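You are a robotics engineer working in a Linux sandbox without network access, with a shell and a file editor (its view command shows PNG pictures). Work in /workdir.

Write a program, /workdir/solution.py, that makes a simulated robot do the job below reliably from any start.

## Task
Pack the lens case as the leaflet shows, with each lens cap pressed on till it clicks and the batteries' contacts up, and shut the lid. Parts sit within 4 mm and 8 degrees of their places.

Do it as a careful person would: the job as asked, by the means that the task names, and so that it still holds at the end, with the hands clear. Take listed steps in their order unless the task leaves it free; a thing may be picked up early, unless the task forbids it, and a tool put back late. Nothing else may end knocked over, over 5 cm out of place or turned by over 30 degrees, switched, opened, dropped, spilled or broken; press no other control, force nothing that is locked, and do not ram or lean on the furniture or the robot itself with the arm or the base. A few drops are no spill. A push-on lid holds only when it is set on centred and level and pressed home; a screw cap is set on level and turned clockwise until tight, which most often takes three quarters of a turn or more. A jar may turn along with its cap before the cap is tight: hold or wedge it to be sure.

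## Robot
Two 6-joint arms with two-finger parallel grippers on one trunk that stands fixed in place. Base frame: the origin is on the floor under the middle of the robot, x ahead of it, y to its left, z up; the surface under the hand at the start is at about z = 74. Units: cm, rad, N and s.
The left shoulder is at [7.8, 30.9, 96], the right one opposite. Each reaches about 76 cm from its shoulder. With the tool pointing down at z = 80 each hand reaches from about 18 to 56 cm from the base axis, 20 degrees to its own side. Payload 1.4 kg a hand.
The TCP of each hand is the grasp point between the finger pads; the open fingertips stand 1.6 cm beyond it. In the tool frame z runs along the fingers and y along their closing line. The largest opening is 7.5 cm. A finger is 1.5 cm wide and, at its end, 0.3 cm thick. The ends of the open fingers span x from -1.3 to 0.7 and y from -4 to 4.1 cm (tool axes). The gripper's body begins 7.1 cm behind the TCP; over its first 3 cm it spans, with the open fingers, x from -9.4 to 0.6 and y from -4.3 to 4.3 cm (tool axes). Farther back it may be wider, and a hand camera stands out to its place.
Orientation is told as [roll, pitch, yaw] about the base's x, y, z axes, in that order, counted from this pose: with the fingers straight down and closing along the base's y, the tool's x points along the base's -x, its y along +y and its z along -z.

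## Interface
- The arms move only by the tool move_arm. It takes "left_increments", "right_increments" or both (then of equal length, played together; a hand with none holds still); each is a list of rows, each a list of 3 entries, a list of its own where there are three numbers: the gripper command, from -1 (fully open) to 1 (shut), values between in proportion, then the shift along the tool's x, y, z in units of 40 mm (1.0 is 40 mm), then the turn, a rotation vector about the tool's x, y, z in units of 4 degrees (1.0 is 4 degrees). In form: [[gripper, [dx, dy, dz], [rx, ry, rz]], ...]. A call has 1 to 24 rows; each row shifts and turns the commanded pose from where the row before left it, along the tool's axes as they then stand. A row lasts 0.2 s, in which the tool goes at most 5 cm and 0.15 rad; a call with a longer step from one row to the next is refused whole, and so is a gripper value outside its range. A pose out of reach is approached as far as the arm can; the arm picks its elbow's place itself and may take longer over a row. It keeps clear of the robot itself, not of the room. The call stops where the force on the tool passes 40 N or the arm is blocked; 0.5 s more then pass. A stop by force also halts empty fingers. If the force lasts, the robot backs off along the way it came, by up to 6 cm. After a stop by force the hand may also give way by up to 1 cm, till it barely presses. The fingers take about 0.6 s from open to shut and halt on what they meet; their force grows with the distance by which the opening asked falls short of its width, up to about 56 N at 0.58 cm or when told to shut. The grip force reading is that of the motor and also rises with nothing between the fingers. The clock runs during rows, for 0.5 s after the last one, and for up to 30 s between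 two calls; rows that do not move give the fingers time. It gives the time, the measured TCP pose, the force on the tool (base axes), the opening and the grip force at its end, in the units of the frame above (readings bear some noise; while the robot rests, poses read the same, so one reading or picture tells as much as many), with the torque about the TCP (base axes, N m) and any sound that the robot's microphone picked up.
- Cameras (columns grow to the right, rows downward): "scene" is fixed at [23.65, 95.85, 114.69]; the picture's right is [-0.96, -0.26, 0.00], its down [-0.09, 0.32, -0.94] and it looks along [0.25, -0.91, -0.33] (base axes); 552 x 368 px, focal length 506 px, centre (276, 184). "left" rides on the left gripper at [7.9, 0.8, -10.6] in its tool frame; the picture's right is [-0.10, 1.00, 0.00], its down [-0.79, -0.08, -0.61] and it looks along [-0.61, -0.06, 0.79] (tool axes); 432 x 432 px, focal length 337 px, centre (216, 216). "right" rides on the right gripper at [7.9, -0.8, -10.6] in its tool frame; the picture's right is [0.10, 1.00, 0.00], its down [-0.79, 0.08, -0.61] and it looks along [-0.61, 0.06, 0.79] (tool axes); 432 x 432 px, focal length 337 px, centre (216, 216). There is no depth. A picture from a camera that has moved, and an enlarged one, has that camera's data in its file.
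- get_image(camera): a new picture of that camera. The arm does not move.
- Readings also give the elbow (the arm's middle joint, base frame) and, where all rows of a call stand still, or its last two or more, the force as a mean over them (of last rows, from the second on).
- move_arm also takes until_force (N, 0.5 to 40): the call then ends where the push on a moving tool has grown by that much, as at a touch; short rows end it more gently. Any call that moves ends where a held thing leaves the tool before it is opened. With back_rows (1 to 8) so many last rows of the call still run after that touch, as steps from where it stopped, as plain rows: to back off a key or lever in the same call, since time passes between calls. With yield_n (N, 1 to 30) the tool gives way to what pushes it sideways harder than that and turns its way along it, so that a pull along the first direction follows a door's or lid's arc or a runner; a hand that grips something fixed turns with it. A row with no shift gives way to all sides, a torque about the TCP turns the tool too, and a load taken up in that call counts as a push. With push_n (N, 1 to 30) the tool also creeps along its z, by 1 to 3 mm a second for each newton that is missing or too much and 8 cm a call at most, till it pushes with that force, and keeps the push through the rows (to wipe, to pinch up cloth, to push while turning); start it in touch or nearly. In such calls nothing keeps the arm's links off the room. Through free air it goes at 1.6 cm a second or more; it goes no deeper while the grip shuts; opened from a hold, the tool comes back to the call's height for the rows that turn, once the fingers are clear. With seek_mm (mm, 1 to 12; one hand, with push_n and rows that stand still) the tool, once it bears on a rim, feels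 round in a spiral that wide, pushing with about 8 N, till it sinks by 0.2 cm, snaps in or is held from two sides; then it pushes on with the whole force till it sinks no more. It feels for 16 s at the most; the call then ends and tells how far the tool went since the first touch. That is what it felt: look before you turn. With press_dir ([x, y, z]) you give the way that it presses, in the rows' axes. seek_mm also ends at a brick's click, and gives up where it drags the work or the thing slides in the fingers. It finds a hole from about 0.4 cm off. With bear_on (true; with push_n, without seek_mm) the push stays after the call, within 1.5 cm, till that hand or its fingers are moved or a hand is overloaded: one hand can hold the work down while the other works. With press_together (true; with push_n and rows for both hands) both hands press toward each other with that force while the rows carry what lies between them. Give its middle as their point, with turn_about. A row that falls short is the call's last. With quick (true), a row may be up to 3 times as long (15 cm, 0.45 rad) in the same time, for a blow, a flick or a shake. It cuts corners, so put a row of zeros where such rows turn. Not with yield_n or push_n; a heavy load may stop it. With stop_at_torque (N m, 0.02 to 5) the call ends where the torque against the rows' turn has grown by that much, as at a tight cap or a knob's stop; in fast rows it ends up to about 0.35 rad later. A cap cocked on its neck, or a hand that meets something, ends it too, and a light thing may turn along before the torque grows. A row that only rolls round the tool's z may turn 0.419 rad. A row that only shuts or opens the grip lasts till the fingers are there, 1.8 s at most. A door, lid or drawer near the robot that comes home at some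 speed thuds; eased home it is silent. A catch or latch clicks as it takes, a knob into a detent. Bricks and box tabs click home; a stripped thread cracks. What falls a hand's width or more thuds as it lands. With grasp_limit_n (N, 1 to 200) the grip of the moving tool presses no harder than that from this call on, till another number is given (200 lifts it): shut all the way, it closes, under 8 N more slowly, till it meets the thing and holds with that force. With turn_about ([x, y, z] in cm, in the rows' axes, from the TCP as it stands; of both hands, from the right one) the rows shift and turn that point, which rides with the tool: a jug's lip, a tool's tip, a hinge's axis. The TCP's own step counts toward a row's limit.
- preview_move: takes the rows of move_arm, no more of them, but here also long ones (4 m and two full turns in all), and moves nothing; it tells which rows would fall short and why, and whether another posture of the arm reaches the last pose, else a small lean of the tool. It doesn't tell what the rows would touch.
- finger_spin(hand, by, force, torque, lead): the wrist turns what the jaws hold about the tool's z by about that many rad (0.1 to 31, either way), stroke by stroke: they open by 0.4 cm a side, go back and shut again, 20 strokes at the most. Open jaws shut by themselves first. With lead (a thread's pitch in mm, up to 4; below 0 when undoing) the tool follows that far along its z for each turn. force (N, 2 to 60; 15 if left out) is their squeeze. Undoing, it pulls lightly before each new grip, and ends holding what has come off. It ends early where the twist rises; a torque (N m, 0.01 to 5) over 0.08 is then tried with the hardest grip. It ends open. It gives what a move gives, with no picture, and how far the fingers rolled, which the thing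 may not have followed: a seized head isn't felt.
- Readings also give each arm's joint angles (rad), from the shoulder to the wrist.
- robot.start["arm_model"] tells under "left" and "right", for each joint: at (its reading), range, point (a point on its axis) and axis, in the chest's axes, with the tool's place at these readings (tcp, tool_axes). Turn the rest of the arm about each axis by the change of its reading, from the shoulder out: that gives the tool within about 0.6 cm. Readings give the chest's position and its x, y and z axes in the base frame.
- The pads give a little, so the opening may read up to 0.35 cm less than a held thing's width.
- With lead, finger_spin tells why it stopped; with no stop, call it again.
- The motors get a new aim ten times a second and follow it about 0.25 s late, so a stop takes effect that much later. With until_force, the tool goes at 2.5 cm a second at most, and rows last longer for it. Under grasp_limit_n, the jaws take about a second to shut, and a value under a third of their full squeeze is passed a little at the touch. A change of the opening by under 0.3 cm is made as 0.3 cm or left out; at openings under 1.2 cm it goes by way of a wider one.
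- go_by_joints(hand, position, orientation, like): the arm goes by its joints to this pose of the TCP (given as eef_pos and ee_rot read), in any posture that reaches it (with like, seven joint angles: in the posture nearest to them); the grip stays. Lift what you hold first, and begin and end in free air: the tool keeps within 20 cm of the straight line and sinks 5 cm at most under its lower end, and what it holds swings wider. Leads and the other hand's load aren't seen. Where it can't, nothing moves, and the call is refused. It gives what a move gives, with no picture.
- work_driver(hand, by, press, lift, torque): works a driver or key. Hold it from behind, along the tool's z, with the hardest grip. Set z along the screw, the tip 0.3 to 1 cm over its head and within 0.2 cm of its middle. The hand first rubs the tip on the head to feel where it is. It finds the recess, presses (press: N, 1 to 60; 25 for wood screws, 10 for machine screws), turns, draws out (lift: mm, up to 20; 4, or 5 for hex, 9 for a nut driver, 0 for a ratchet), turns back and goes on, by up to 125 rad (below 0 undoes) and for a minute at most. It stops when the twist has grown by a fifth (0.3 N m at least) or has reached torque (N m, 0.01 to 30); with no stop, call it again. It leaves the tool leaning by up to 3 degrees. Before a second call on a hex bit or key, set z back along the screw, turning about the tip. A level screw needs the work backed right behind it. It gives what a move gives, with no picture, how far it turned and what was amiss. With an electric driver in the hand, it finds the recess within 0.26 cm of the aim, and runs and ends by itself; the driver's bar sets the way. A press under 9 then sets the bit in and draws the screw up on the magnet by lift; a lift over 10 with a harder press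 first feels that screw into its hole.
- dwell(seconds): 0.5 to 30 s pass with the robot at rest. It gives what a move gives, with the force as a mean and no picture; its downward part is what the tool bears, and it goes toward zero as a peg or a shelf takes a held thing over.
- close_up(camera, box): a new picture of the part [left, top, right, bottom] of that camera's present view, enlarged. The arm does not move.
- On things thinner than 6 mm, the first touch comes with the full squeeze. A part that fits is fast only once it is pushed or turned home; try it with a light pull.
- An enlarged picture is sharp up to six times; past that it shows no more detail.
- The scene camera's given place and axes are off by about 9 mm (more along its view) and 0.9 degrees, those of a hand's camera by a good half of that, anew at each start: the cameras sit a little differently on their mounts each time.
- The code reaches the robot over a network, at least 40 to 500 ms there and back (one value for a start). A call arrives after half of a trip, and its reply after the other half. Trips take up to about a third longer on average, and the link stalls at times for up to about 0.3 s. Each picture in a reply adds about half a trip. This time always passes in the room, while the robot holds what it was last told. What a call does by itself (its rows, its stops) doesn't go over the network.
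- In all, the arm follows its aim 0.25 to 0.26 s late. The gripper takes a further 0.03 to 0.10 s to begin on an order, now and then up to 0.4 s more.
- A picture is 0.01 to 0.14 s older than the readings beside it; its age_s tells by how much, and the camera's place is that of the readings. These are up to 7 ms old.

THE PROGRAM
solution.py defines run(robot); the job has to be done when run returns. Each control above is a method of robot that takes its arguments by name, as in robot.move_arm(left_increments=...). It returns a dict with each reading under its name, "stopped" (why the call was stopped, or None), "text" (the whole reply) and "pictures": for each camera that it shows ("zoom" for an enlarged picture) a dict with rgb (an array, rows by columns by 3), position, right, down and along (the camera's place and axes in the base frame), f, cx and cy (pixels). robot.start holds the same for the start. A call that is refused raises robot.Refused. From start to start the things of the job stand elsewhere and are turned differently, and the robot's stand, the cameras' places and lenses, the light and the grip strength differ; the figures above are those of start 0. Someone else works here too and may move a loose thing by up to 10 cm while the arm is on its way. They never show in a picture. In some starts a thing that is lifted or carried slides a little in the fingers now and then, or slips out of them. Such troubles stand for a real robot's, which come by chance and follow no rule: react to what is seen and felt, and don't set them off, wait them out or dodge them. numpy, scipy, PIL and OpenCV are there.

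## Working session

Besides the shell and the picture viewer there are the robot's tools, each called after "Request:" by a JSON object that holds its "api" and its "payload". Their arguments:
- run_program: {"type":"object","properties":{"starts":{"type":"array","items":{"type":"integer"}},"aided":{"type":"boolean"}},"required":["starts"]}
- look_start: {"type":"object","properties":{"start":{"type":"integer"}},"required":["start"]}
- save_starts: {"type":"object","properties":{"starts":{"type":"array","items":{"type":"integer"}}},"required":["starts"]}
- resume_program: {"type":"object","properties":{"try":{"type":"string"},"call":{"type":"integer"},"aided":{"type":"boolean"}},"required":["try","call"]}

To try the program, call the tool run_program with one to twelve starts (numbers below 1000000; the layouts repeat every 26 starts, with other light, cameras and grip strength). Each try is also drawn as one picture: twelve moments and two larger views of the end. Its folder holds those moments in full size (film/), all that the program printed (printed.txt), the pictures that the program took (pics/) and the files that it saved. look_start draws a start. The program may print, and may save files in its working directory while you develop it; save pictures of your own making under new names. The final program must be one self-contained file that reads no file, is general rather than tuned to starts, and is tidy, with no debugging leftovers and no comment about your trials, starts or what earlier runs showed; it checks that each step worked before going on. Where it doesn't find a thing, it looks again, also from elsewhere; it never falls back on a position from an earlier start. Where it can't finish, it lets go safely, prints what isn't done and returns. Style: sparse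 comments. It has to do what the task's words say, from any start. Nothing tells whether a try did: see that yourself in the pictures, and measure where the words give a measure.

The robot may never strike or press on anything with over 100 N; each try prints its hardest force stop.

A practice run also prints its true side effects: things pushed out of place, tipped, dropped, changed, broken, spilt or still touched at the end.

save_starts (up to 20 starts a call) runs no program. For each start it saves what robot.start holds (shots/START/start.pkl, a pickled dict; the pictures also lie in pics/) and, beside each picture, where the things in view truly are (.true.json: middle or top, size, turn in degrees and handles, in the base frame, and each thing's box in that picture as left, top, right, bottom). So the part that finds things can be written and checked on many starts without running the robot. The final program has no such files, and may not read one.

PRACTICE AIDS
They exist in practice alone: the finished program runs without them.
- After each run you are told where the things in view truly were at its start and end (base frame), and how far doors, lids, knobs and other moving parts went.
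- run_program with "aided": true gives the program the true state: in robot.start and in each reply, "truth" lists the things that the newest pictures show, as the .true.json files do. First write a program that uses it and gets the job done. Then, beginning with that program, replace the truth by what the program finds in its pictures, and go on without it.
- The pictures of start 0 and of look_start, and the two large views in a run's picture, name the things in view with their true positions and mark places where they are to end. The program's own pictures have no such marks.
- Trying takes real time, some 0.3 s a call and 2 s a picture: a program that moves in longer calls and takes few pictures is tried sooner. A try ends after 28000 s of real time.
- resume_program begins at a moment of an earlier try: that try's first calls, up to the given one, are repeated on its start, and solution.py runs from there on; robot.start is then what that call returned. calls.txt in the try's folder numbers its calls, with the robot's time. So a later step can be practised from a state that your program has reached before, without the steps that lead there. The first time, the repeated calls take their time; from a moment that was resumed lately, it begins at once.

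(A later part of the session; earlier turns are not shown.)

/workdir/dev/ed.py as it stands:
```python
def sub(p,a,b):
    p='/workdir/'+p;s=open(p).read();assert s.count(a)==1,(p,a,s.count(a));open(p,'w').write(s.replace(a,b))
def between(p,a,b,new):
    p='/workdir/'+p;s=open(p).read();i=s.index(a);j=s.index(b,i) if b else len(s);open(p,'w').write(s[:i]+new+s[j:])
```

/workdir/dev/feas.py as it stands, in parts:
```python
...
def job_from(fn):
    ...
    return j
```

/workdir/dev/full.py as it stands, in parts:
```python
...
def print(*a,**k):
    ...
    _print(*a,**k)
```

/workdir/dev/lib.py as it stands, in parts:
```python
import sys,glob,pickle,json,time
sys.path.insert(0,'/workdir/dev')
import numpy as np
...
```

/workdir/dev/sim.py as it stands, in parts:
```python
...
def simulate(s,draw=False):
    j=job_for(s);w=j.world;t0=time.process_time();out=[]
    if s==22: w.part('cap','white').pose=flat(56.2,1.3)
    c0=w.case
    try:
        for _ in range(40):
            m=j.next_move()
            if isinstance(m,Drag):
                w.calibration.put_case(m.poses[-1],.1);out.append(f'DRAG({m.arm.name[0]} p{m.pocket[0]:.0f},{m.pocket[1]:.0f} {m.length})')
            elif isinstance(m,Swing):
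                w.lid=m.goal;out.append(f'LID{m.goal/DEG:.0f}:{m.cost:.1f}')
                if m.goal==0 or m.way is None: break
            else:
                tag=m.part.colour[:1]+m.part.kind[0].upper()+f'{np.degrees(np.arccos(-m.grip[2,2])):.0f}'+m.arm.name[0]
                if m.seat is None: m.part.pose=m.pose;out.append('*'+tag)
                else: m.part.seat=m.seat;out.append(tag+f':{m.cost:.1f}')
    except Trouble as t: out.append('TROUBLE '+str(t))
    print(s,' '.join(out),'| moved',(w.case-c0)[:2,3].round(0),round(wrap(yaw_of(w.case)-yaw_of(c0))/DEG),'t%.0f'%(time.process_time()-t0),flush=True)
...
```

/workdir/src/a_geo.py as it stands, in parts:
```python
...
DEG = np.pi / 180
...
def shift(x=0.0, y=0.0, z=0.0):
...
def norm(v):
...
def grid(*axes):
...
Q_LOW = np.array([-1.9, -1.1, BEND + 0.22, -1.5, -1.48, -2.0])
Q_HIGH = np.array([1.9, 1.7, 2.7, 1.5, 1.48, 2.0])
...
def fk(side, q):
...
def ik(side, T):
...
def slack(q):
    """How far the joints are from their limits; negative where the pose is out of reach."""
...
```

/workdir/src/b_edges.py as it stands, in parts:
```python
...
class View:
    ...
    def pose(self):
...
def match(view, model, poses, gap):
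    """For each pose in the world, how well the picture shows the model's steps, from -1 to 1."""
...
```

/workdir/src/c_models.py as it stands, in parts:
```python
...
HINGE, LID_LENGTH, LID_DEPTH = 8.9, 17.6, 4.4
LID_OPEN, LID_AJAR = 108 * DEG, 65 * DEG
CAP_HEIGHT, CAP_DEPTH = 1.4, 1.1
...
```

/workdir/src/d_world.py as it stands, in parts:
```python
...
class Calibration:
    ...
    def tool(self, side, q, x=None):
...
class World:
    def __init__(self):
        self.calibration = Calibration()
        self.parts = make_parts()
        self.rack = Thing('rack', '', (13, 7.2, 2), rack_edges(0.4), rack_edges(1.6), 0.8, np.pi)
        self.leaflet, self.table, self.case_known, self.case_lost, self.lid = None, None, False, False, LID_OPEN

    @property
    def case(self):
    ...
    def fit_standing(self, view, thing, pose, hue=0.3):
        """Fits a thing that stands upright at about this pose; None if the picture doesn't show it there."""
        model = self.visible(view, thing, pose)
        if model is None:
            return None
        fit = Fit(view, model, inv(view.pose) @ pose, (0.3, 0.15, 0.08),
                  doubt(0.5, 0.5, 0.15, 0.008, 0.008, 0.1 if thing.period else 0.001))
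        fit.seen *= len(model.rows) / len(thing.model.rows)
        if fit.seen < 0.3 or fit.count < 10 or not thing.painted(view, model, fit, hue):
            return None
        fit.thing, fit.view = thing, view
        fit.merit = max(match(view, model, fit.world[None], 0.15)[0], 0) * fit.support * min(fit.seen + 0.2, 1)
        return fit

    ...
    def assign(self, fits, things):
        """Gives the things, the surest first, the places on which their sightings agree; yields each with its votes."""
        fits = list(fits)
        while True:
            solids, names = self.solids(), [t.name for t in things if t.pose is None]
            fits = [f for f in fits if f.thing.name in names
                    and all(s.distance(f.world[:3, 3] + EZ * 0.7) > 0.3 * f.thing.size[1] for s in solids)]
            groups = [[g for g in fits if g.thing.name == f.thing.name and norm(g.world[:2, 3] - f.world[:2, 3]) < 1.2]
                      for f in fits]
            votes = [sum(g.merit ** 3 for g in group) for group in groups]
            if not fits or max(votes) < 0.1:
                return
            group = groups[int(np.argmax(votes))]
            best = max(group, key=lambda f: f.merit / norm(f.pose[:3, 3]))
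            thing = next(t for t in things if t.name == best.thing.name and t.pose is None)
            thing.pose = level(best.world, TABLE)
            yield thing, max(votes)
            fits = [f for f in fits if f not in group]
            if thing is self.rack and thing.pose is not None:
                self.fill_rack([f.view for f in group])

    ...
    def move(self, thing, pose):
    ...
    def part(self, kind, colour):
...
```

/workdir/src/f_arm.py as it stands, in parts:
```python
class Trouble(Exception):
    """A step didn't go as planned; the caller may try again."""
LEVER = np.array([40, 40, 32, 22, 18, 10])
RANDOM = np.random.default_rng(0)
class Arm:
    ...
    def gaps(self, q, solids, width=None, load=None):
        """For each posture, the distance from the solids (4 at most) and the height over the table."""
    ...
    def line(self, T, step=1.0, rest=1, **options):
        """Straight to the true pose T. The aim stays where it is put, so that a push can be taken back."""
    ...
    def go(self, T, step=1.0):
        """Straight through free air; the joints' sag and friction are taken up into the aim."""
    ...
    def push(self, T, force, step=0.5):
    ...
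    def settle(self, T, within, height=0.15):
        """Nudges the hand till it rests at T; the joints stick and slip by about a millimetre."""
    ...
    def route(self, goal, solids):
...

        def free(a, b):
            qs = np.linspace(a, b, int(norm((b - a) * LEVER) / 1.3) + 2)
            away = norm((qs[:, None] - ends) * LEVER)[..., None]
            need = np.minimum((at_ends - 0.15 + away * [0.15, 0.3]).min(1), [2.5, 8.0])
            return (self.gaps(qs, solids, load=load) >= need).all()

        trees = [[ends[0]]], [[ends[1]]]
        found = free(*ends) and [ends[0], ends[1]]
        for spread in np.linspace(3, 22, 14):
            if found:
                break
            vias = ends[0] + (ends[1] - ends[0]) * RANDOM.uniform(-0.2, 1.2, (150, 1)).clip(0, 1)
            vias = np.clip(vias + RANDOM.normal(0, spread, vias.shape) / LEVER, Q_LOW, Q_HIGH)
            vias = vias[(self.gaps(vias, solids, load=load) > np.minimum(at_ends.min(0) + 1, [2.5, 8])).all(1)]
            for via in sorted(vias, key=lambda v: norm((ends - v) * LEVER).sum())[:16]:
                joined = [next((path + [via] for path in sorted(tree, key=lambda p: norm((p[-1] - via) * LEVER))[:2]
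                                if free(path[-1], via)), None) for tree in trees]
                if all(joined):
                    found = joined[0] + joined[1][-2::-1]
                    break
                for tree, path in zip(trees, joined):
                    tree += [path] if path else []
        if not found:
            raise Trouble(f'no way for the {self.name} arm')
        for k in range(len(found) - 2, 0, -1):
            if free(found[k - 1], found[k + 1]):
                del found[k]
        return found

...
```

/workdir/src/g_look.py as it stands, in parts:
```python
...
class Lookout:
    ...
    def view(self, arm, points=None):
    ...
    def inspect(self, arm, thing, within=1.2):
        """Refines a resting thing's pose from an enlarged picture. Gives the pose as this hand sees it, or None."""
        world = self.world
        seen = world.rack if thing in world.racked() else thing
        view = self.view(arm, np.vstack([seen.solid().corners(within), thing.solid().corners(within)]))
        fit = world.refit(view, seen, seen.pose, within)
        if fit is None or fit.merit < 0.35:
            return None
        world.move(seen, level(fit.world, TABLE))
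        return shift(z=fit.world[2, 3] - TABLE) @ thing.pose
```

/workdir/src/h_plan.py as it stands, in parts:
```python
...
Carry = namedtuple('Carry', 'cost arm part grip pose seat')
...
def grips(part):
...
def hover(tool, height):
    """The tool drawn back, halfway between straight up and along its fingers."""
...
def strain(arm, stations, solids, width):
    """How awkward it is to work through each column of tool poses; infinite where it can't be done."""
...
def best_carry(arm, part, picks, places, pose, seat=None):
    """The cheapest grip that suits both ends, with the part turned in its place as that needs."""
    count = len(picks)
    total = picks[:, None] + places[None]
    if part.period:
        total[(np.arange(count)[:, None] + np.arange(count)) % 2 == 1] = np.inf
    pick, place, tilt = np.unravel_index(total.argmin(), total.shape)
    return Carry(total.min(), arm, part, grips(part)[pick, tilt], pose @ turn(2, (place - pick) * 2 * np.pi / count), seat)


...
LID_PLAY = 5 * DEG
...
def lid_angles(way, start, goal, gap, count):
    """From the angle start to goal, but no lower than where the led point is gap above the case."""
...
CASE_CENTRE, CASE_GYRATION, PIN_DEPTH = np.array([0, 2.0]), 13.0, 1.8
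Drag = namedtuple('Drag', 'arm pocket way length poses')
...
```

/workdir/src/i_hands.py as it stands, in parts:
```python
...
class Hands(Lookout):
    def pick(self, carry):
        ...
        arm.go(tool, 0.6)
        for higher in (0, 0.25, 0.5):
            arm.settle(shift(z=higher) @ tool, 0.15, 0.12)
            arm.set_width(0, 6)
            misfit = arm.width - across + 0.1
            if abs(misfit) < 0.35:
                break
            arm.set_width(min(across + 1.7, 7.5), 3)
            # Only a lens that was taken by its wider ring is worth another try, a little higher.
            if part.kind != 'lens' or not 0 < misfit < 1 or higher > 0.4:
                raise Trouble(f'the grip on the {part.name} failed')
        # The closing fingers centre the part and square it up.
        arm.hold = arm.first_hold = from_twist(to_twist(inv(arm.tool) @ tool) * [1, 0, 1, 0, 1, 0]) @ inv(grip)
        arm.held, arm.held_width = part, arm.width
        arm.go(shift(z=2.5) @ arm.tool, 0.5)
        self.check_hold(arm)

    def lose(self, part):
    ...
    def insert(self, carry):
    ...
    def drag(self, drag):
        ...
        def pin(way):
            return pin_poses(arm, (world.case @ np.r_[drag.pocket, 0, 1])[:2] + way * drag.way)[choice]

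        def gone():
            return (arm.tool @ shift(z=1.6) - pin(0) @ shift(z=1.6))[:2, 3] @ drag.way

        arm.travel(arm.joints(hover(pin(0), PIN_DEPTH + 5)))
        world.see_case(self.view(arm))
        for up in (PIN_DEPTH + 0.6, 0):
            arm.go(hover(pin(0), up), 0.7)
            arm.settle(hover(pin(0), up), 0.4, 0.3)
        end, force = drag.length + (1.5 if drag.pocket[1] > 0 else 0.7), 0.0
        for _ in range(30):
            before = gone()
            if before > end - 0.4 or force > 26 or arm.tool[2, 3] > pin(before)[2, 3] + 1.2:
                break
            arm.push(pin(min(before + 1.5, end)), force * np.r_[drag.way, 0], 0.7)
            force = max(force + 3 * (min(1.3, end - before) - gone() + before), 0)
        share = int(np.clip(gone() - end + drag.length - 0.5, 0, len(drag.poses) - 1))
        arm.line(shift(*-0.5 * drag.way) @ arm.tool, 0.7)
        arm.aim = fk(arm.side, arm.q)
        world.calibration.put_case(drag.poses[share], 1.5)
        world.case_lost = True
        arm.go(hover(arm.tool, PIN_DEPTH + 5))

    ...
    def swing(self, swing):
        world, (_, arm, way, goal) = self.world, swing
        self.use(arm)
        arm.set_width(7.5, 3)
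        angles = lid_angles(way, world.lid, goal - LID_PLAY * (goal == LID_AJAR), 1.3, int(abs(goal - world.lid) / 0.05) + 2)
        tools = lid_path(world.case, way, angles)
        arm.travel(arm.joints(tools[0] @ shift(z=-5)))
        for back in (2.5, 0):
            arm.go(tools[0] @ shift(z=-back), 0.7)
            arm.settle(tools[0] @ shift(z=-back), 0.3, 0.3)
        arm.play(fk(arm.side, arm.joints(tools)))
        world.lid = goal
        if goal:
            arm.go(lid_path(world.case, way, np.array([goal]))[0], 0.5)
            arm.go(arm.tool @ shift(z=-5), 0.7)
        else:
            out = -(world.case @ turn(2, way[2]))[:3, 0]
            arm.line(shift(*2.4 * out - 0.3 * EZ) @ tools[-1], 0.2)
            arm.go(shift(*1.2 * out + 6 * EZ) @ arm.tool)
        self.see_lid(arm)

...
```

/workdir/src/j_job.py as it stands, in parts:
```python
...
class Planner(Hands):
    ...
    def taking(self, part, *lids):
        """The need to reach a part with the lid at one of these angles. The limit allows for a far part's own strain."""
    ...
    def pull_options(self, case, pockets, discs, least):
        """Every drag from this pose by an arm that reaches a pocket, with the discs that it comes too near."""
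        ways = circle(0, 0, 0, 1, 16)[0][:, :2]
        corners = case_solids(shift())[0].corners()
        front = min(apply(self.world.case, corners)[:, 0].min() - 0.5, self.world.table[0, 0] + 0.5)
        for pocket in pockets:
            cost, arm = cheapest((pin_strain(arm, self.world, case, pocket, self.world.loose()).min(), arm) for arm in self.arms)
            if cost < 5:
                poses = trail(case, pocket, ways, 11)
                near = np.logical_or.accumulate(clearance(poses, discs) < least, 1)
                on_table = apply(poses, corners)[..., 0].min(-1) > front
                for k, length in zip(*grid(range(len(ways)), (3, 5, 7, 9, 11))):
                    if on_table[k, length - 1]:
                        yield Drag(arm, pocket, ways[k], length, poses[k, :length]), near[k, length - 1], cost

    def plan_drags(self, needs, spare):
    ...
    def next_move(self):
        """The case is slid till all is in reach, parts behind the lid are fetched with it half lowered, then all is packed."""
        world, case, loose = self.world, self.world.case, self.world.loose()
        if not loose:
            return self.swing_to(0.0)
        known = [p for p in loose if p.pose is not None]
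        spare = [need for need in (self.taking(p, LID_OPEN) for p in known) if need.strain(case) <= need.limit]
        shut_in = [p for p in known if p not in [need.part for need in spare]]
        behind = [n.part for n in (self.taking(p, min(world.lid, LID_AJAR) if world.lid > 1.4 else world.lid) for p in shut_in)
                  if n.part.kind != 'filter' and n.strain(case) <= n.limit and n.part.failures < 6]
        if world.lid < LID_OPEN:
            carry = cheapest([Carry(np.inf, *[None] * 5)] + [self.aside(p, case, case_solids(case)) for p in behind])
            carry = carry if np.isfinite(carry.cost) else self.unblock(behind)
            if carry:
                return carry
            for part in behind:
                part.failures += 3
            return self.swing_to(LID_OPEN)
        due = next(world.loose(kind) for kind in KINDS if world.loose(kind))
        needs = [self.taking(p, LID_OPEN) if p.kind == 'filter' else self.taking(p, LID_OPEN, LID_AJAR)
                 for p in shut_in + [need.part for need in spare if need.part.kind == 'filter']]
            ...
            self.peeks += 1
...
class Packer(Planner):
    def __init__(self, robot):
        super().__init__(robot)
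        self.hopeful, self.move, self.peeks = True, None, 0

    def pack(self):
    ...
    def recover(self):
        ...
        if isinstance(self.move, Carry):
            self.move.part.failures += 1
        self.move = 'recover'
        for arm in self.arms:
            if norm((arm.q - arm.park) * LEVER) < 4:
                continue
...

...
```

```bash
cd /workdir/dev; cat > /tmp/e1.py <<'EOF'
import sys; sys.path.insert(0,'/workdir/dev')
from ed import *
f='src/d_world.py'
sub(f,"""        fit.merit = max(match(view, model, fit.world[None], 0.15)[0], 0) * fit.support * min(fit.seen + 0.2, 1)
""","""        # A narrow gap tells a thing's sharp edges from the soft ones of a patch of light.
        sharp = match(view, model, fit.world[None], max(0.04, 1.5 * norm(fit.pose[:3, 3]) / view.f))[0]
        fit.merit = max(sharp, 0) * fit.support * min(fit.seen + 0.2, 1)
""")
sub(f,"""            fits = [f for f in fits if f.thing.name in names
""","""            fits = [f for f in fits if f.thing.name in names
                    and sum(norm(f.world[:2, 3] - place) < 1.5 for place in self.empty) < 2
""")
sub(f,"""        self.leaflet, self.table, self.case_known, self.case_lost, self.lid = None, None, False, False, LID_OPEN
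""","""        self.leaflet, self.table, self.case_known, self.case_lost, self.lid = None, None, False, False, LID_OPEN
        self.empty = []
""")
sub('src/g_look.py',"fit.merit < 0.35","fit.merit < 0.32")
f='src/i_hands.py'
sub(f,"""            # Only a lens that""","""            if misfit < 0.4 - across:
                self.world.empty.append(pose[:2, 3])
                self.lose(part)
            # Only a lens that""")
sub(f,"""        for up in (PIN_DEPTH + 0.6, 0):
            arm.go(hover(pin(0), up), 0.7)
            arm.settle(hover(pin(0), up), 0.4, 0.3)
""","""        arm.go(hover(pin(0), PIN_DEPTH + 0.6), 0.7)
        arm.settle(hover(pin(0), PIN_DEPTH + 0.6), 0.25, 0.3)
        arm.line(hover(pin(0), -0.3), 0.4)
        short = arm.tool[2, 3] - pin(0)[2, 3]
        if short > PIN_DEPTH - 0.6:
            raise Trouble('the fingers do not go into the pocket')
""")
sub(f,"arm.tool[2, 3] > pin(before)[2, 3] + 1.2:","arm.tool[2, 3] > pin(before)[2, 3] + max(short + 0.5, 1.2):")
sub(f,"""            arm.push(pin(min(before + 1.5, end)), force * np.r_[drag.way, 0], 0.7)
""","""            # Fingers that lean against the way would ride out of the pocket unless they bear down.
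            arm.push(pin(min(before + 1.5, end)), force * np.r_[drag.way, min(drag.way @ arm.tool[:2, 2], 0)], 0.7)
""")
sub(f,"""        angles = lid_angles(way, world.lid, goal - LID_PLAY * (goal == LID_AJAR), 1.3,""","""        goal -= LID_PLAY * (goal == LID_AJAR)
        angles = lid_angles(way, world.lid, goal - LID_PLAY * (0 < goal < LID_AJAR), 1.3,""")
f='src/h_plan.py'
sub(f,"""    pick, place, tilt = np.unravel_index(total.argmin(), total.shape)
    return Carry(total.min(), arm,""","""    # A part that has given trouble is tried with other grips.
    pick, place, tilt = np.unravel_index((total + part.failures * RANDOM.random(total.shape)).argmin(), total.shape)
    return Carry(total[pick, place, tilt], arm,""")
f='src/f_arm.py'
between(f,"        def free(a, b):","        for k in range(len(found) - 2",'''        def free(a, b):
            qs = np.linspace(a, b, int(norm((b - a) * LEVER) / 1.3) + 2)
            away = norm((qs[:, None] - ends) * LEVER)[..., None]
            need = np.minimum((at_ends - 0.15 + away * [slope, 0.1 + 1.3 * slope]).min(1), [2.5, 8.0])
            return (self.gaps(qs, solids, load=load) >= need).all()

        slope, trees, tools = 0.15, ([[ends[0]]], [[ends[1]]]), fk(self.side, ends)
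        lifts = ik(self.side, np.vstack([shift(z=up) @ tools @ shift(z=-back) for up, back in ((4, 4), (7, 0), (0, 7))]))
        found = free(*ends) and [ends[0], ends[1]]
        for slope, spread in zip(*grid((0.15, 0.1, 0.05, 0.01), (4, 7, 11, 16, 22))):
            if found:
                break
            vias = ends[0] + (ends[1] - ends[0]) * RANDOM.uniform(-0.2, 1.2, (150, 1)).clip(0, 1)
            vias = np.clip(vias + RANDOM.normal(0, spread, vias.shape) / LEVER, Q_LOW, Q_HIGH)
            vias = vias[(self.gaps(vias, solids, load=load) > np.minimum(at_ends.min(0) + 1, [2.5, 8])).all(1)]
            vias = sorted(vias, key=lambda v: norm((ends - v) * LEVER).sum())[:16]
            for via in list(lifts[slack(lifts) > 0]) * (spread == 7) + vias:
                joined = [next((path + [via] for path in sorted(tree, key=lambda p: norm((p[-1] - via) * LEVER))[:2]
                                if free(path[-1], via)), None) for tree in trees]
                if all(joined):
                    found = joined[0] + joined[1][-2::-1]
                    break
                for tree, path in zip(trees, joined):
                    tree += [path] if path else []
        if not found:
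            raise Trouble(f'no way for the {self.name} arm')
''')
f='src/j_job.py'
sub(f,"""        if world.lid < LID_OPEN:
            carry =""","""        if world.lid < LID_OPEN:
            carry =""")
sub(f,"""            for part in behind:
                part.failures += 3
""","""            for part in shut_in:
                part.failures += 3
""")
sub(f,"""                        yield Drag(arm, pocket, ways[k], length, poses[k, :length]), near[k, length - 1], cost
""","""                        yield (Drag(arm, pocket, ways[k], length, poses[k, :length]), near[k, length - 1],
                               cost + 6 * self.bad_pockets.count(tuple(pocket)))
""")
sub(f,"""        self.hopeful, self.move, self.peeks = True, None, 0
""","""        self.hopeful, self.move, self.peeks, self.bad_pockets = True, None, 0, []
""")
sub(f,"""            self.move.part.failures += 1
""","""            self.move.part.failures += 1
        if isinstance(self.move, Drag):
            self.bad_pockets.append(tuple(self.move.pocket))
""")
EOF
python /tmp/e1.py; cat par.sh; cat > t.py <<'EOF'
from feas import *
j=job_from('029_start9/state96.pkl');w=j.world
for lid in (60,65,67):
    w.lid=lid*DEG
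    print(lid,[(p.name,round(j.taking(p,w.lid).strain(w.case),1),round(j.taking(p,LID_OPEN).strain(w.case),1)) for p in w.parts if p.kind in('cap','battery')])
EOF
python t.py;  grep "MOVE" ../runs/029_start9/log.txt | grep -v "MOVE lid" | cut -c1-130
```

```text
export OMP_NUM_THREADS=1 OPENBLAS_NUM_THREADS=1
s=$1; shift; a=(); b=(); i=0; for x in "$@"; do if (( i%2 )); then b+=($x); else a+=($x); fi; i=$((i+1)); done
python $s "${a[@]}" > /tmp/o1 2>&1 & python $s "${b[@]}" > /tmp/o2 2>&1; wait; cat /tmp/o1 /tmp/o2
60 [('red cap', np.float64(1.2), np.float64(1.2)), ('yellow cap', np.float64(0.4), np.float64(0.4)), ('green cap', np.float64(0.4), np.float64(2.3)), ('white cap', np.float64(4.2), np.float64(inf)), ('battery', np.float64(0.4), np.float64(0.4)), ('battery', np.float64(0.4), np.float64(0.4))]
65 [('red cap', np.float64(1.2), np.float64(1.2)), ('yellow cap', np.float64(0.4), np.float64(0.4)), ('green cap', np.float64(0.4), np.float64(2.3)), ('white cap', np.float64(4.7), np.float64(inf)), ('battery', np.float64(0.4), np.float64(0.4)), ('battery', np.float64(0.4), np.float64(0.4))]
67 [('red cap', np.float64(1.2), np.float64(1.2)), ('yellow cap', np.float64(0.4), np.float64(0.4)), ('green cap', np.float64(0.4), np.float64(2.3)), ('white cap', np.float64(inf), np.float64(inf)), ('battery', np.float64(0.4), np.float64(0.4)), ('battery', np.float64(0.4), np.float64(0.4))]
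[79 183s] MOVE yellow cap right tilt 16 cost 4.5 from [ 47.18 -24.59] err 0.11 aside [ 50.15 -38.23]
[838 2019s] MOVE battery right tilt 0 cost 3.4 from [ 34.21 -39.43] err 0.12 aside [31.34  8.79]
[855 2058s] MOVE white cap right tilt 48 cost 9.9 from [ 32.46 -23.61] err 0.14 aside [ 33.11 -34.68]
[881 2122s] MOVE green lens left tilt 24 cost 1.9 from [45.89 10.95] err 0.28 SEAT
[905 2163s] MOVE white lens left tilt 24 cost 1.9 from [62.03 18.38] err 0.06 SEAT
[931 2208s] MOVE yellow lens left tilt 32 cost 2.8 from [41.22 28.83] err 0.1 SEAT
[957 2253s] MOVE red lens right tilt 40 cost 3.7 from [45.02 20.06] err 0.08 SEAT
[986 2308s] MOVE yellow cap right tilt 0 cost 1.1 from [ 50.16 -38.32] err 0.13 SEAT
```

```bash
cd /workdir/dev; cat > /tmp/e1.py <<'EOF'
import sys; sys.path.insert(0,'/workdir/dev')
from ed import *
sub('src/c_models.py',"108 * DEG, 65 * DEG","108 * DEG, 60 * DEG")
f='src/i_hands.py'
sub(f,"""        goal -= LID_PLAY * (goal == LID_AJAR)
        angles = lid_angles(way, world.lid, goal - LID_PLAY * (0 < goal < LID_AJAR), 1.3,""","""        angles = lid_angles(way, world.lid, goal - LID_PLAY * (goal == LID_AJAR), 1.3,""")
f='src/j_job.py'
sub(f,"""        behind = [n.part for n in (self.taking(p, min(world.lid, LID_AJAR) if world.lid > 1.4 else world.lid) for p in shut_in)""",
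"""        lowered = world.lid if world.lid < 1.4 else LID_AJAR + LID_PLAY
        behind = [n.part for n in (self.taking(p, lowered) for p in shut_in)""")
sub(f,"self.taking(p, LID_OPEN, LID_AJAR)","self.taking(p, LID_OPEN, LID_AJAR + LID_PLAY)")
sub('dev/sim.py',"w.lid=m.goal;","w.lid=m.goal+2*DEG*(m.goal==LID_AJAR);")
sub('dev/sim.py',"            if isinstance(m,Drag):","            if m is None: raise Trouble('none')\n            if isinstance(m,Drag):")
EOF
python /tmp/e1.py; timeout 570 bash par.sh sim.py 8 9 10 16 17 18 19 20 21 22 23 24 25 6
```

```text
8 *wC24r DRAG(l p-3,4 11) yL16l:1.3 rL8l:1.8 gL32l:3.0 *wL0l wL48r:4.8 rC0l:1.6 yC16r:2.2 gC32r:4.2 wC48r:6.3 oF16l:1.7 bF24l:2.7 *gF8l gF8r:1.7 B24r:2.3 B40r:4.1 LID0:0.9 | moved [-7. -7.] 13 t41
10 TROUBLE none | moved [0. 0.] 0 t29
17 DRAG(l p-11,4 5) LID60:0.8 *gL0l LID108:0.8 gL8l:0.9 yL0l:0.9 wL8l:1.1 rL16l:1.5 rC0r:1.7 yC16r:2.3 gC24r:3.0 *wC0r wC8l:1.6 bF16l:1.6 gF16l:1.7 oF8l:2.2 B24r:2.1 B32r:3.2 LID0:1.0 | moved [-5. -1.] 4 t30
19 LID60:0.8 *wC40r LID108:0.8 yL8l:1.3 rL0l:1.3 gL16l:1.5 wL32l:2.4 gC0r:1.3 wC0r:1.4 yC8r:1.6 rC32r:4.6 oF16l:1.6 bF16l:1.7 gF16l:1.7 B0r:1.3 B0r:1.3 LID0:1.1 | moved [0. 0.] 0 t17
21 DRAG(r p10,-4 5) LID60:1.1 *wC48r LID108:1.1 rL0l:1.4 yL8l:1.4 gL24l:1.7 wL32l:3.0 wC16r:2.8 gC24r:3.1 *yC8r yC8l:1.7 *rC0r rC0l:1.8 bF16l:1.7 gF16l:1.7 oF40l:4.5 B8r:1.4 B8r:1.7 LID0:1.5 | moved [1. 5.] -3 t29
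23 *gC0r *wC8r *B32r DRAG(l p4,-4 9) DRAG(r p-11,4 11) LID60:0.9 *yC48l LID108:0.8 wL32r:2.6 *rL0l rL16r:1.5 *yL0l yL16r:1.3 gL40r:3.6 yC0r:1.2 rC8r:2.0 gC8r:2.6 wC32r:3.8 *bF8l bF8r:1.5 *gF8l gF16r:1.7 *oF16l oF16r:1.9 B24r:2.5 *B0r B40r:4.0 LID0:1.3 | moved [-13. -13.] -24 t150
25 DRAG(r p-3,4 3) LID60:0.6 *wC32r *wL40l LID108:0.6 wL8r:1.0 rL8l:1.3 yL16r:1.5 gL32l:2.7 yC8r:1.7 wC0r:1.7 rC8r:2.0 gC24r:3.2 oF8l:1.5 bF8l:1.6 gF8l:1.8 B0r:1.2 B0r:1.3 LID0:1.1 | moved [-3. -0.] 4 t11
9 DRAG(r p11,4 3) LID60:0.7 *yC16r *wC40r LID108:0.7 gL24r:1.8 wL24l:1.9 rL40r:3.7 yL40l:3.8 wC0r:0.9 yC8r:1.5 rC32r:4.1 gC32r:5.3 gF24l:2.7 bF40l:4.1 oF48l:5.5 B0r:1.3 B0r:1.4 LID0:1.0 | moved [3. 0.] 2 t26
16 yL8l:1.3 rL0l:1.5 gL8l:1.6 wL24l:2.3 gC0r:1.2 wC8r:1.4 yC8r:1.6 rC40r:5.1 oF0l:1.3 bF0l:1.3 gF8l:1.3 B0r:1.3 B16r:2.6 LID0:0.9 | moved [0. 0.] 0 t14
18 LID60:0.7 *B8r *B8r LID108:0.7 wL16l:1.3 yL24r:1.8 rL40r:3.7 gL48r:5.5 gC0r:0.9 rC16r:2.6 *wC24r wC0r:0.8 yC40r:5.0 gF24l:2.7 bF32l:3.6 oF40l:4.6 B0r:1.3 B8r:1.4 LID0:1.4 | moved [0. 0.] 0 t27
20 DRAG(l p-11,4 5) yL24l:1.8 rL8l:1.9 gL40l:4.0 *wL0l wL48r:4.8 rC16r:2.6 yC24r:3.0 gC32r:4.2 wC48r:5.8 bF16l:2.4 gF24l:3.2 oF40l:5.3 B24r:2.6 B40r:4.7 LID0:1.0 | moved [-4.  2.] 1 t27
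22 DRAG(r p10,-4 5) LID60:0.8 *wC32r LID108:0.8 gL8l:1.1 yL8l:1.2 rL0l:1.3 wL16l:1.6 gC0r:1.1 wC8r:1.4 yC8r:2.4 rC24l:3.5 oF0l:1.3 gF0l:1.3 bF8l:1.3 B0r:1.4 B16r:1.8 LID0:1.1 | moved [-3.  1.] -11 t27
24 DRAG(r p10,-4 3) LID60:0.8 *rC16r LID108:0.8 yL0l:1.1 gL8l:1.1 rL0l:1.2 wL24r:1.8 gC0r:1.3 wC8r:1.3 rC16r:2.4 yC48l:7.2 bF0l:1.3 oF8l:1.4 gF0l:1.4 B0r:1.3 B0r:1.4 LID0:1.2 | moved [-2.  1.] -7 t21
6 LID60:1.1 *yC48r *rC48r LID108:1.1 yL8l:1.2 rL0l:1.3 gL16l:1.5 wL32l:2.6 wC0r:1.4 rC0l:1.7 gC16r:2.6 yC24r:3.0 bF8l:1.3 oF8l:1.4 gF8l:1.4 B0r:1.3 B8r:1.4 LID0:1.5 | moved [0. 0.] 0 t13
```

```bash
cd /workdir; wc -l src/*; cat src/a_geo.py src/b_edges.py
```

```text
   148 src/a_geo.py
   208 src/b_edges.py
   227 src/c_models.py
   311 src/d_world.py
    35 src/e_body.py
   219 src/f_arm.py
   122 src/g_look.py
   188 src/h_plan.py
   278 src/i_hands.py
   292 src/j_job.py
  2028 total
"""Packs the lens case: lenses, caps, filters, batteries, then shuts the lid. Units: cm, rad, N."""
import copy
import heapq
import itertools
from collections import namedtuple

import cv2
import numpy as np
from scipy.spatial.transform import Rotation

cv2.setNumThreads(1)
DEG = np.pi / 180
TABLE = 74.0
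EX, EY, EZ = np.eye(3)


# Rigid transforms, as 4 x 4 matrices with any leading axes.

def shift(x=0.0, y=0.0, z=0.0):
    x, y, z = np.broadcast_arrays(x, y, z)
    T = np.zeros(x.shape + (4, 4)) + np.eye(4)
    T[..., 0, 3], T[..., 1, 3], T[..., 2, 3] = x, y, z
    return T


def turn(axis, angle):
    T = np.zeros(np.shape(angle) + (4, 4)) + np.eye(4)
    i, j = (axis + 1) % 3, (axis + 2) % 3
    T[..., i, i] = T[..., j, j] = np.cos(angle)
    T[..., j, i] = np.sin(angle)
    T[..., i, j] = -T[..., j, i]
    return T


def flat(x, y, yaw=0.0, z=TABLE):
    return shift(x, y, z) @ turn(2, yaw)


def from_twist(v):
    T = shift(*v[:3])
    T[:3, :3] = Rotation.from_rotvec(v[3:]).as_matrix()
    return T


def to_twist(T):
    return np.r_[T[:3, 3], Rotation.from_matrix(T[:3, :3]).as_rotvec()]


def inv(T):
    U = np.zeros_like(T)
    U[..., :3, :3] = np.swapaxes(T[..., :3, :3], -1, -2)
    U[..., :3, 3] = -(U[..., :3, :3] @ T[..., :3, 3:])[..., 0]
    U[..., 3, 3] = 1
    return U


def apply(T, points):
    return points @ np.swapaxes(T[..., :3, :3], -1, -2) + T[..., None, :3, 3]


def yaw_of(T):
    return np.arctan2(T[..., 1, 0], T[..., 0, 0])


def lean_of(T):
    return np.arccos(np.clip(T[..., 2, 2], -1, 1))


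def level(T, z):
    return flat(T[..., 0, 3], T[..., 1, 3], yaw_of(T), z)


def wrap(angle, period=2 * np.pi):
    return (angle + period / 2) % period - period / 2


def norm(v):
    return np.sqrt(np.square(v).sum(-1))


def unit(v):
    v = np.asarray(v, float)
    return v / np.maximum(norm(v), 1e-9)[..., None]


def grid(*axes):
    return [a.ravel() for a in np.meshgrid(*axes, indexing='ij')]


def span(half, step):
    n = int(round(half / step))
    return np.arange(-n, n + 1) * step


# Arm kinematics. side is +1 for the left arm and -1 for the right one.
# Joints: heading, shoulder, elbow, wrist pitch, wrist side, roll.

UPPER, FORE, WRIST, HAND, OFFSET, BEND = 26.4, 25.23, 7.41, 16.64, 4.4, 0.24
Q_LOW = np.array([-1.9, -1.1, BEND + 0.22, -1.5, -1.48, -2.0])
Q_HIGH = np.array([1.9, 1.7, 2.7, 1.5, 1.48, 2.0])
STIFFNESS = np.array([80, 80, 80, 10, 10, 10]) * 100.0
DOWN = np.diag([-1.0, 1.0, -1.0, 1.0])


def links(side, q):
    q = np.moveaxis(np.asarray(q, float), -1, 0)
    upper = shift(6, 30 * side, 96) @ turn(2, q[0]) @ shift(2) @ turn(1, q[1])
    fore = upper @ shift(z=UPPER) @ turn(1, q[2] - BEND)
    wrist = fore @ shift(z=FORE) @ turn(1, q[3] + BEND)
    tool = wrist @ shift(z=WRIST) @ turn(0, q[4]) @ turn(2, q[5]) @ shift(OFFSET, 0, HAND)
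    return upper, fore, wrist, tool


def fk(side, q):
    return links(side, q)[3]


def ik(side, T):
    joint = T[..., :3, 3] - T[..., :3, :3] @ [OFFSET, 0, HAND] - [6, 30 * side, 96]
    heading = np.arctan2(joint[..., 1], joint[..., 0])
    M = turn(2, -heading) @ T
    pitch = np.arctan2(M[..., 0, 2], M[..., 2, 2]) % (2 * np.pi)
    r = norm(joint[..., :2]) - 2 - WRIST * np.sin(pitch)
    z = joint[..., 2] - WRIST * np.cos(pitch)
    elbow = np.arccos(np.clip((r * r + z * z - UPPER ** 2 - FORE ** 2) / (2 * UPPER * FORE), -1, 1))
    shoulder = np.arctan2(r, z) - np.arctan2(FORE * np.sin(elbow), UPPER + FORE * np.cos(elbow))
    return np.stack([heading, shoulder, elbow + BEND, pitch - shoulder - elbow - BEND,
                     -np.arcsin(np.clip(M[..., 1, 2], -1, 1)), np.arctan2(M[..., 1, 0], M[..., 1, 1])], -1)


def slack(q):
    """How far the joints are from their limits; negative where the pose is out of reach."""
    return np.minimum(q - Q_LOW, Q_HIGH - q).min(-1)


def loaded(side, q, force):
    """The joint angles to ask for so that the soft joints, held at q, push with this force."""
    levers = (fk(side, q[..., None, :] + 1e-4 * np.eye(6)) - fk(side, q)[..., None, :, :])[..., :3, 3] / 1e-4
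    return q + levers @ force / STIFFNESS


def camera_mount(side):
    along = unit([-0.6097, -0.0593 * side, 0.7904])
    right = unit([-0.0975 * side, 0.9952, 0.0])
    right = unit(right - along * (right @ along))
    T = shift(7.96, 0.765 * side, -10.64)
    T[:3, :3] = np.c_[right, np.cross(along, right), along]
    return T


# Pictures, and models made of edge points that are matched against them.

def lookup(image, u, v):
    u, v = np.atleast_2d(u - 0.5).astype(np.float32), np.atleast_2d(v - 0.5).astype(np.float32)
    return cv2.remap(image, u, v, cv2.INTER_LINEAR, borderValue=(np.nan,) * 4)


class View:
    """A hand camera's picture as log colour; what the gripper hides is NaN."""

    def __init__(self, picture, arm):
        self.arm, self.q, self.width = arm, arm.q.copy(), arm.width
        self.f, self.centre = picture['f'], np.array([picture['cx'], picture['cy']])
        rgb = np.asarray(picture['rgb'], np.float32)
        self.size = np.array(rgb.shape[1::-1])
        self.log = cv2.GaussianBlur(np.log((rgb + 12) / (330 - rgb)), (0, 0), 0.7)

    @property
    def tool(self):
        return self.arm.tool_at(self.q)

    @property
    def pose(self):
        return self.tool @ self.arm.mount

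    def pixels(self, points):
        depth = np.where(points[..., 2:] > 1, points[..., 2:], np.nan)
        return points[..., :2] / depth * self.f + self.centre

    def hide(self, corners, margin):
        """Blanks the outline of a convex body whose corners are given in the camera's frame."""
        points = corners[:, :2] / np.maximum(corners[:, 2:], 0.5) * self.f + self.centre
        hull = cv2.convexHull(np.clip(points, -2e4, 2e4).astype(np.int32))
        mask = np.zeros(self.log.shape[:2], np.uint8)
        cv2.fillConvexPoly(mask, hull, 1)
        cv2.polylines(mask, [hull], True, 1, max(1, int(2 * margin * self.f)))
        self.log[mask > 0] = np.nan

    def hide_gripper(self, margin=0.012):
        for hull in gripper_hulls(self.width):
            self.hide(apply(inv(self.arm.mount), hull), margin)

    def without(self, solids):
        view = copy.copy(self)
        view.log = self.log.copy()
        for solid in solids:
            view.hide(apply(inv(self.pose), solid.corners()), 0.01)
        return view

    def colours(self, T, points):
        """Log colour at points of a model whose pose in the world is T."""
        uv = np.nan_to_num(self.pixels(apply(inv(self.pose) @ T, points)), nan=-9)
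        chunks = [lookup(self.log, *uv[k:k + 30000].T)[0] for k in range(0, len(uv), 30000)]
        return np.vstack(chunks + [np.zeros((0, 3))])


class Edges:
    """Each point has a place, a tangent, a way outward, a face that must be seen, one that must not,
    and the colour step expected from outside to inside (zero where any step will do)."""

    def __init__(self, *pieces):
        self.rows = np.vstack(pieces)
        self.place, self.tangent, self.out, self.front, self.back, self.step = np.split(self.rows, 6, 1)

    def moved(self, T):
        return edge_rows(apply(T, self.place), *[v @ T[:3, :3].T for v in (self.tangent, self.out, self.front, self.back)],
                         self.step)

    def facing(self, eye):
        ray = unit(eye[..., None, :] - self.place)
        return ((ray * self.front).sum(-1) > 0.12) & ((ray * self.back).sum(-1) <= 0.05)


def edge_rows(*columns):
    return np.hstack(np.broadcast_arrays(*[np.atleast_2d(c) for c in columns]))


def circle(x, y, z, radius, count):
    a = np.arange(count) * 2 * np.pi / count
    out = np.c_[np.cos(a), np.sin(a), 0 * a]
    return out * radius + [x, y, z], np.cross(EZ, out), out


def oblong(x, y, z, length, width, spacing):
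    parts = []
    for out, half, across in ((EX, length, width), (EY, width, length)):
        count = max(1, int(round(across / spacing)))
        along = (np.arange(count)[:, None] + 0.5 - count / 2) / count * (across - 0.1)
        for sign in (1, -1):
            tangent = np.cross(EZ, sign * out)
            parts.append(edge_rows([x, y, z] + sign * out * half / 2 + along * tangent, tangent, sign * out))
    return np.split(np.vstack(parts), 3, 1)


def marking(curve, step):
    return edge_rows(*curve, EZ, 0 * EZ, unit(step))


def top_edge(curve, step):
    place, tangent, out = curve
    return edge_rows(place, tangent, unit(out + EZ), EZ, out, unit(step))


def side_edge(curve, step, inside=1):
    """A level line on an upright face; inside is +1 where the inside lies above it."""
    place, tangent, out = curve
    return edge_rows(place, tangent, inside * unit(out - EZ), out, 0 * EZ, unit(step))


def match(view, model, poses, gap):
    """For each pose in the world, how well the picture shows the model's steps, from -1 to 1."""
    if not len(poses):
        return np.zeros(0)
    channels, which = np.unique(model.step, axis=0, return_inverse=True)
    blur = max(0.3, 0.4 * gap * view.f / np.median(norm(poses[::17, :3, 3] - view.pose[:3, 3])))
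    images = [cv2.GaussianBlur(view.log @ c.astype(np.float32) if c.any() else view.log, (0, 0), blur) for c in channels]
    lens = np.array([[view.f, 0, view.centre[0], 0], [0, view.f, view.centre[1], 0], [0, 0, 1, 0]])
    scores = []
    for start in range(0, len(poses), 2000):
        T = inv(view.pose) @ poses[start:start + 2000]
        P, eye = (lens @ T).astype(np.float32), inv(T)[:, :3, 3]
        eye = (eye / norm(eye)[:, None]).astype(np.float32)
        total, count, due = np.zeros((3, len(T)))
        for k, image in enumerate(images):
            pick = which.ravel() == k
            sides = []
            for sign in (-1, 1):
                X = np.c_[model.place[pick] + sign * gap * model.out[pick], np.ones(pick.sum())].T.astype(np.float32)
                depth = 1 / np.maximum(P[:, 2] @ X, 1e-3)
                sides.append(lookup(image, P[:, 0] @ X * depth, P[:, 1] @ X * depth))
            step = sides[0] - sides[1] if image.ndim == 2 else 0.6 * norm(sides[0] - sides[1]) - 0.05
            facing = (eye @ model.front[pick].T.astype(np.float32) > 0.12) \
                & (eye @ model.back[pick].T.astype(np.float32) <= 0.05)
            seen = facing & (step == step)
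            total += np.where(seen, np.clip(step * 3.3, -1, 1), 0).sum(1)
            count += seen.sum(1)
            due += facing.sum(1)
        scores.append(total / (0.65 * count + 0.35 * due + 1e-6))
    return np.concatenate(scores)


def find_edges(view, model, T, reach):
    """Looks up to reach (cm) across each edge of the model, posed at T in the camera's frame."""
    index = np.flatnonzero(model.facing(inv(T)[:3, 3]))
    X = apply(T, model.place[index])
    uv = view.pixels(X)
    along = unit(view.pixels(X + 0.01 * model.tangent[index] @ T[:3, :3].T) - uv)
    normal = np.c_[-along[:, 1], along[:, 0]]
    normal *= np.sign(((view.pixels(X + 0.01 * model.out[index] @ T[:3, :3].T) - uv) * normal).sum(1))[:, None]
    keep = np.all((uv > 0) & (uv < view.size), 1) & np.isfinite(normal[:, 0])
    index, X, uv, normal = index[keep], X[keep], uv[keep], normal[keep]
    if not len(index):
        return index, uv, normal, np.zeros(0, bool)
    pixels = np.maximum(reach * view.f / X[:, 2], 2.0)
    pitch = np.maximum(pixels / 14, 0.5)
    offsets = np.arange(-17, 18) * pitch[:, None]
    line = lookup(view.log, uv[:, :1] + offsets * normal[:, :1], uv[:, 1:] + offsets * normal[:, 1:])
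    step, offsets = line[:, :-4] - line[:, 4:], offsets[:, 3:-3]
    clear = np.isfinite(step[:, 11:20, 0]).all(1)
    step = np.nan_to_num(step)
    size, wanted = norm(step), model.step[index]
    strength = np.where(wanted.any(1)[:, None], (step * wanted[:, None]).sum(2), size)
    before, peak, after = strength[:, :-2], strength[:, 1:-1], strength[:, 2:]
    chroma = np.abs(wanted.sum(1))[:, None] < 0.9
    good = (peak >= before) & (peak > after) & (peak > 0.09) & (np.abs(offsets) <= pixels[:, None]) \
        & (peak > np.where(chroma, 0.15, 0.6) * size[:, 1:-1])
    merit = good * np.sqrt(np.abs(peak)) * np.exp(-0.7 * (offsets / pixels[:, None]) ** 2)
    at = np.arange(len(index)), merit.argmax(1)
    fine = 0.5 * (before[at] - after[at]) / np.minimum(before[at] - 2 * peak[at] + after[at], -1e-6)
    found = uv + (offsets[at] + np.clip(fine, -1, 1) * pitch)[:, None] * normal
    return index[clear], found[clear], normal[clear], good[at][clear]


class Fit:
    """Moves a model from the pose T (camera frame) onto the picture's edges. The pose is expected at
    prior, with the covariance doubt along and about the model's axes."""

    def __init__(self, view, model, T, reaches, doubt, prior=None):
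        prior, firmness = T if prior is None else prior, np.linalg.inv(doubt)
        self.info = np.zeros((6, 6))
        for reach in reaches:
            self.support, self.count, self.seen, self.index = 0.0, 0, 0.0, []
            index, found, normal, good = find_edges(view, model, T, reach)
            if good.sum() < 6:
                break
            place, found, normal = model.place[index[good]], found[good], normal[good]
            for _ in range(3):
                X = apply(T, place)
                scale = view.f / X[:, 2]
                error = np.nan_to_num(((found - view.pixels(X)) * normal).sum(1), nan=99)
                push = np.c_[normal, -(normal * X[:, :2]).sum(1) / X[:, 2]] * scale[:, None] @ T[:3, :3]
                J = np.c_[push, np.cross(place, push)]
                weight = 0.5 / (np.maximum(reach * scale / 3, 0.6) ** 2 + error ** 2)
                self.info = J.T @ (J * weight[:, None])
                pull = J.T @ (weight * error) - firmness @ to_twist(inv(prior) @ T)
                T = T @ from_twist(np.linalg.solve(self.info + firmness, pull))
            self.index = index[good][np.abs(error) < np.maximum(0.05 * scale, 0.9)]
            self.count = len(self.index)
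            self.support = self.count / len(index)
            self.seen = len(index) / max(1, model.facing(inv(T)[:3, 3]).sum())
        self.pose, self.world = T, view.pose @ T
        self.doubt = np.linalg.inv(self.info + firmness)


def doubt(*sigma):
    return np.diag(np.square(sigma))
```

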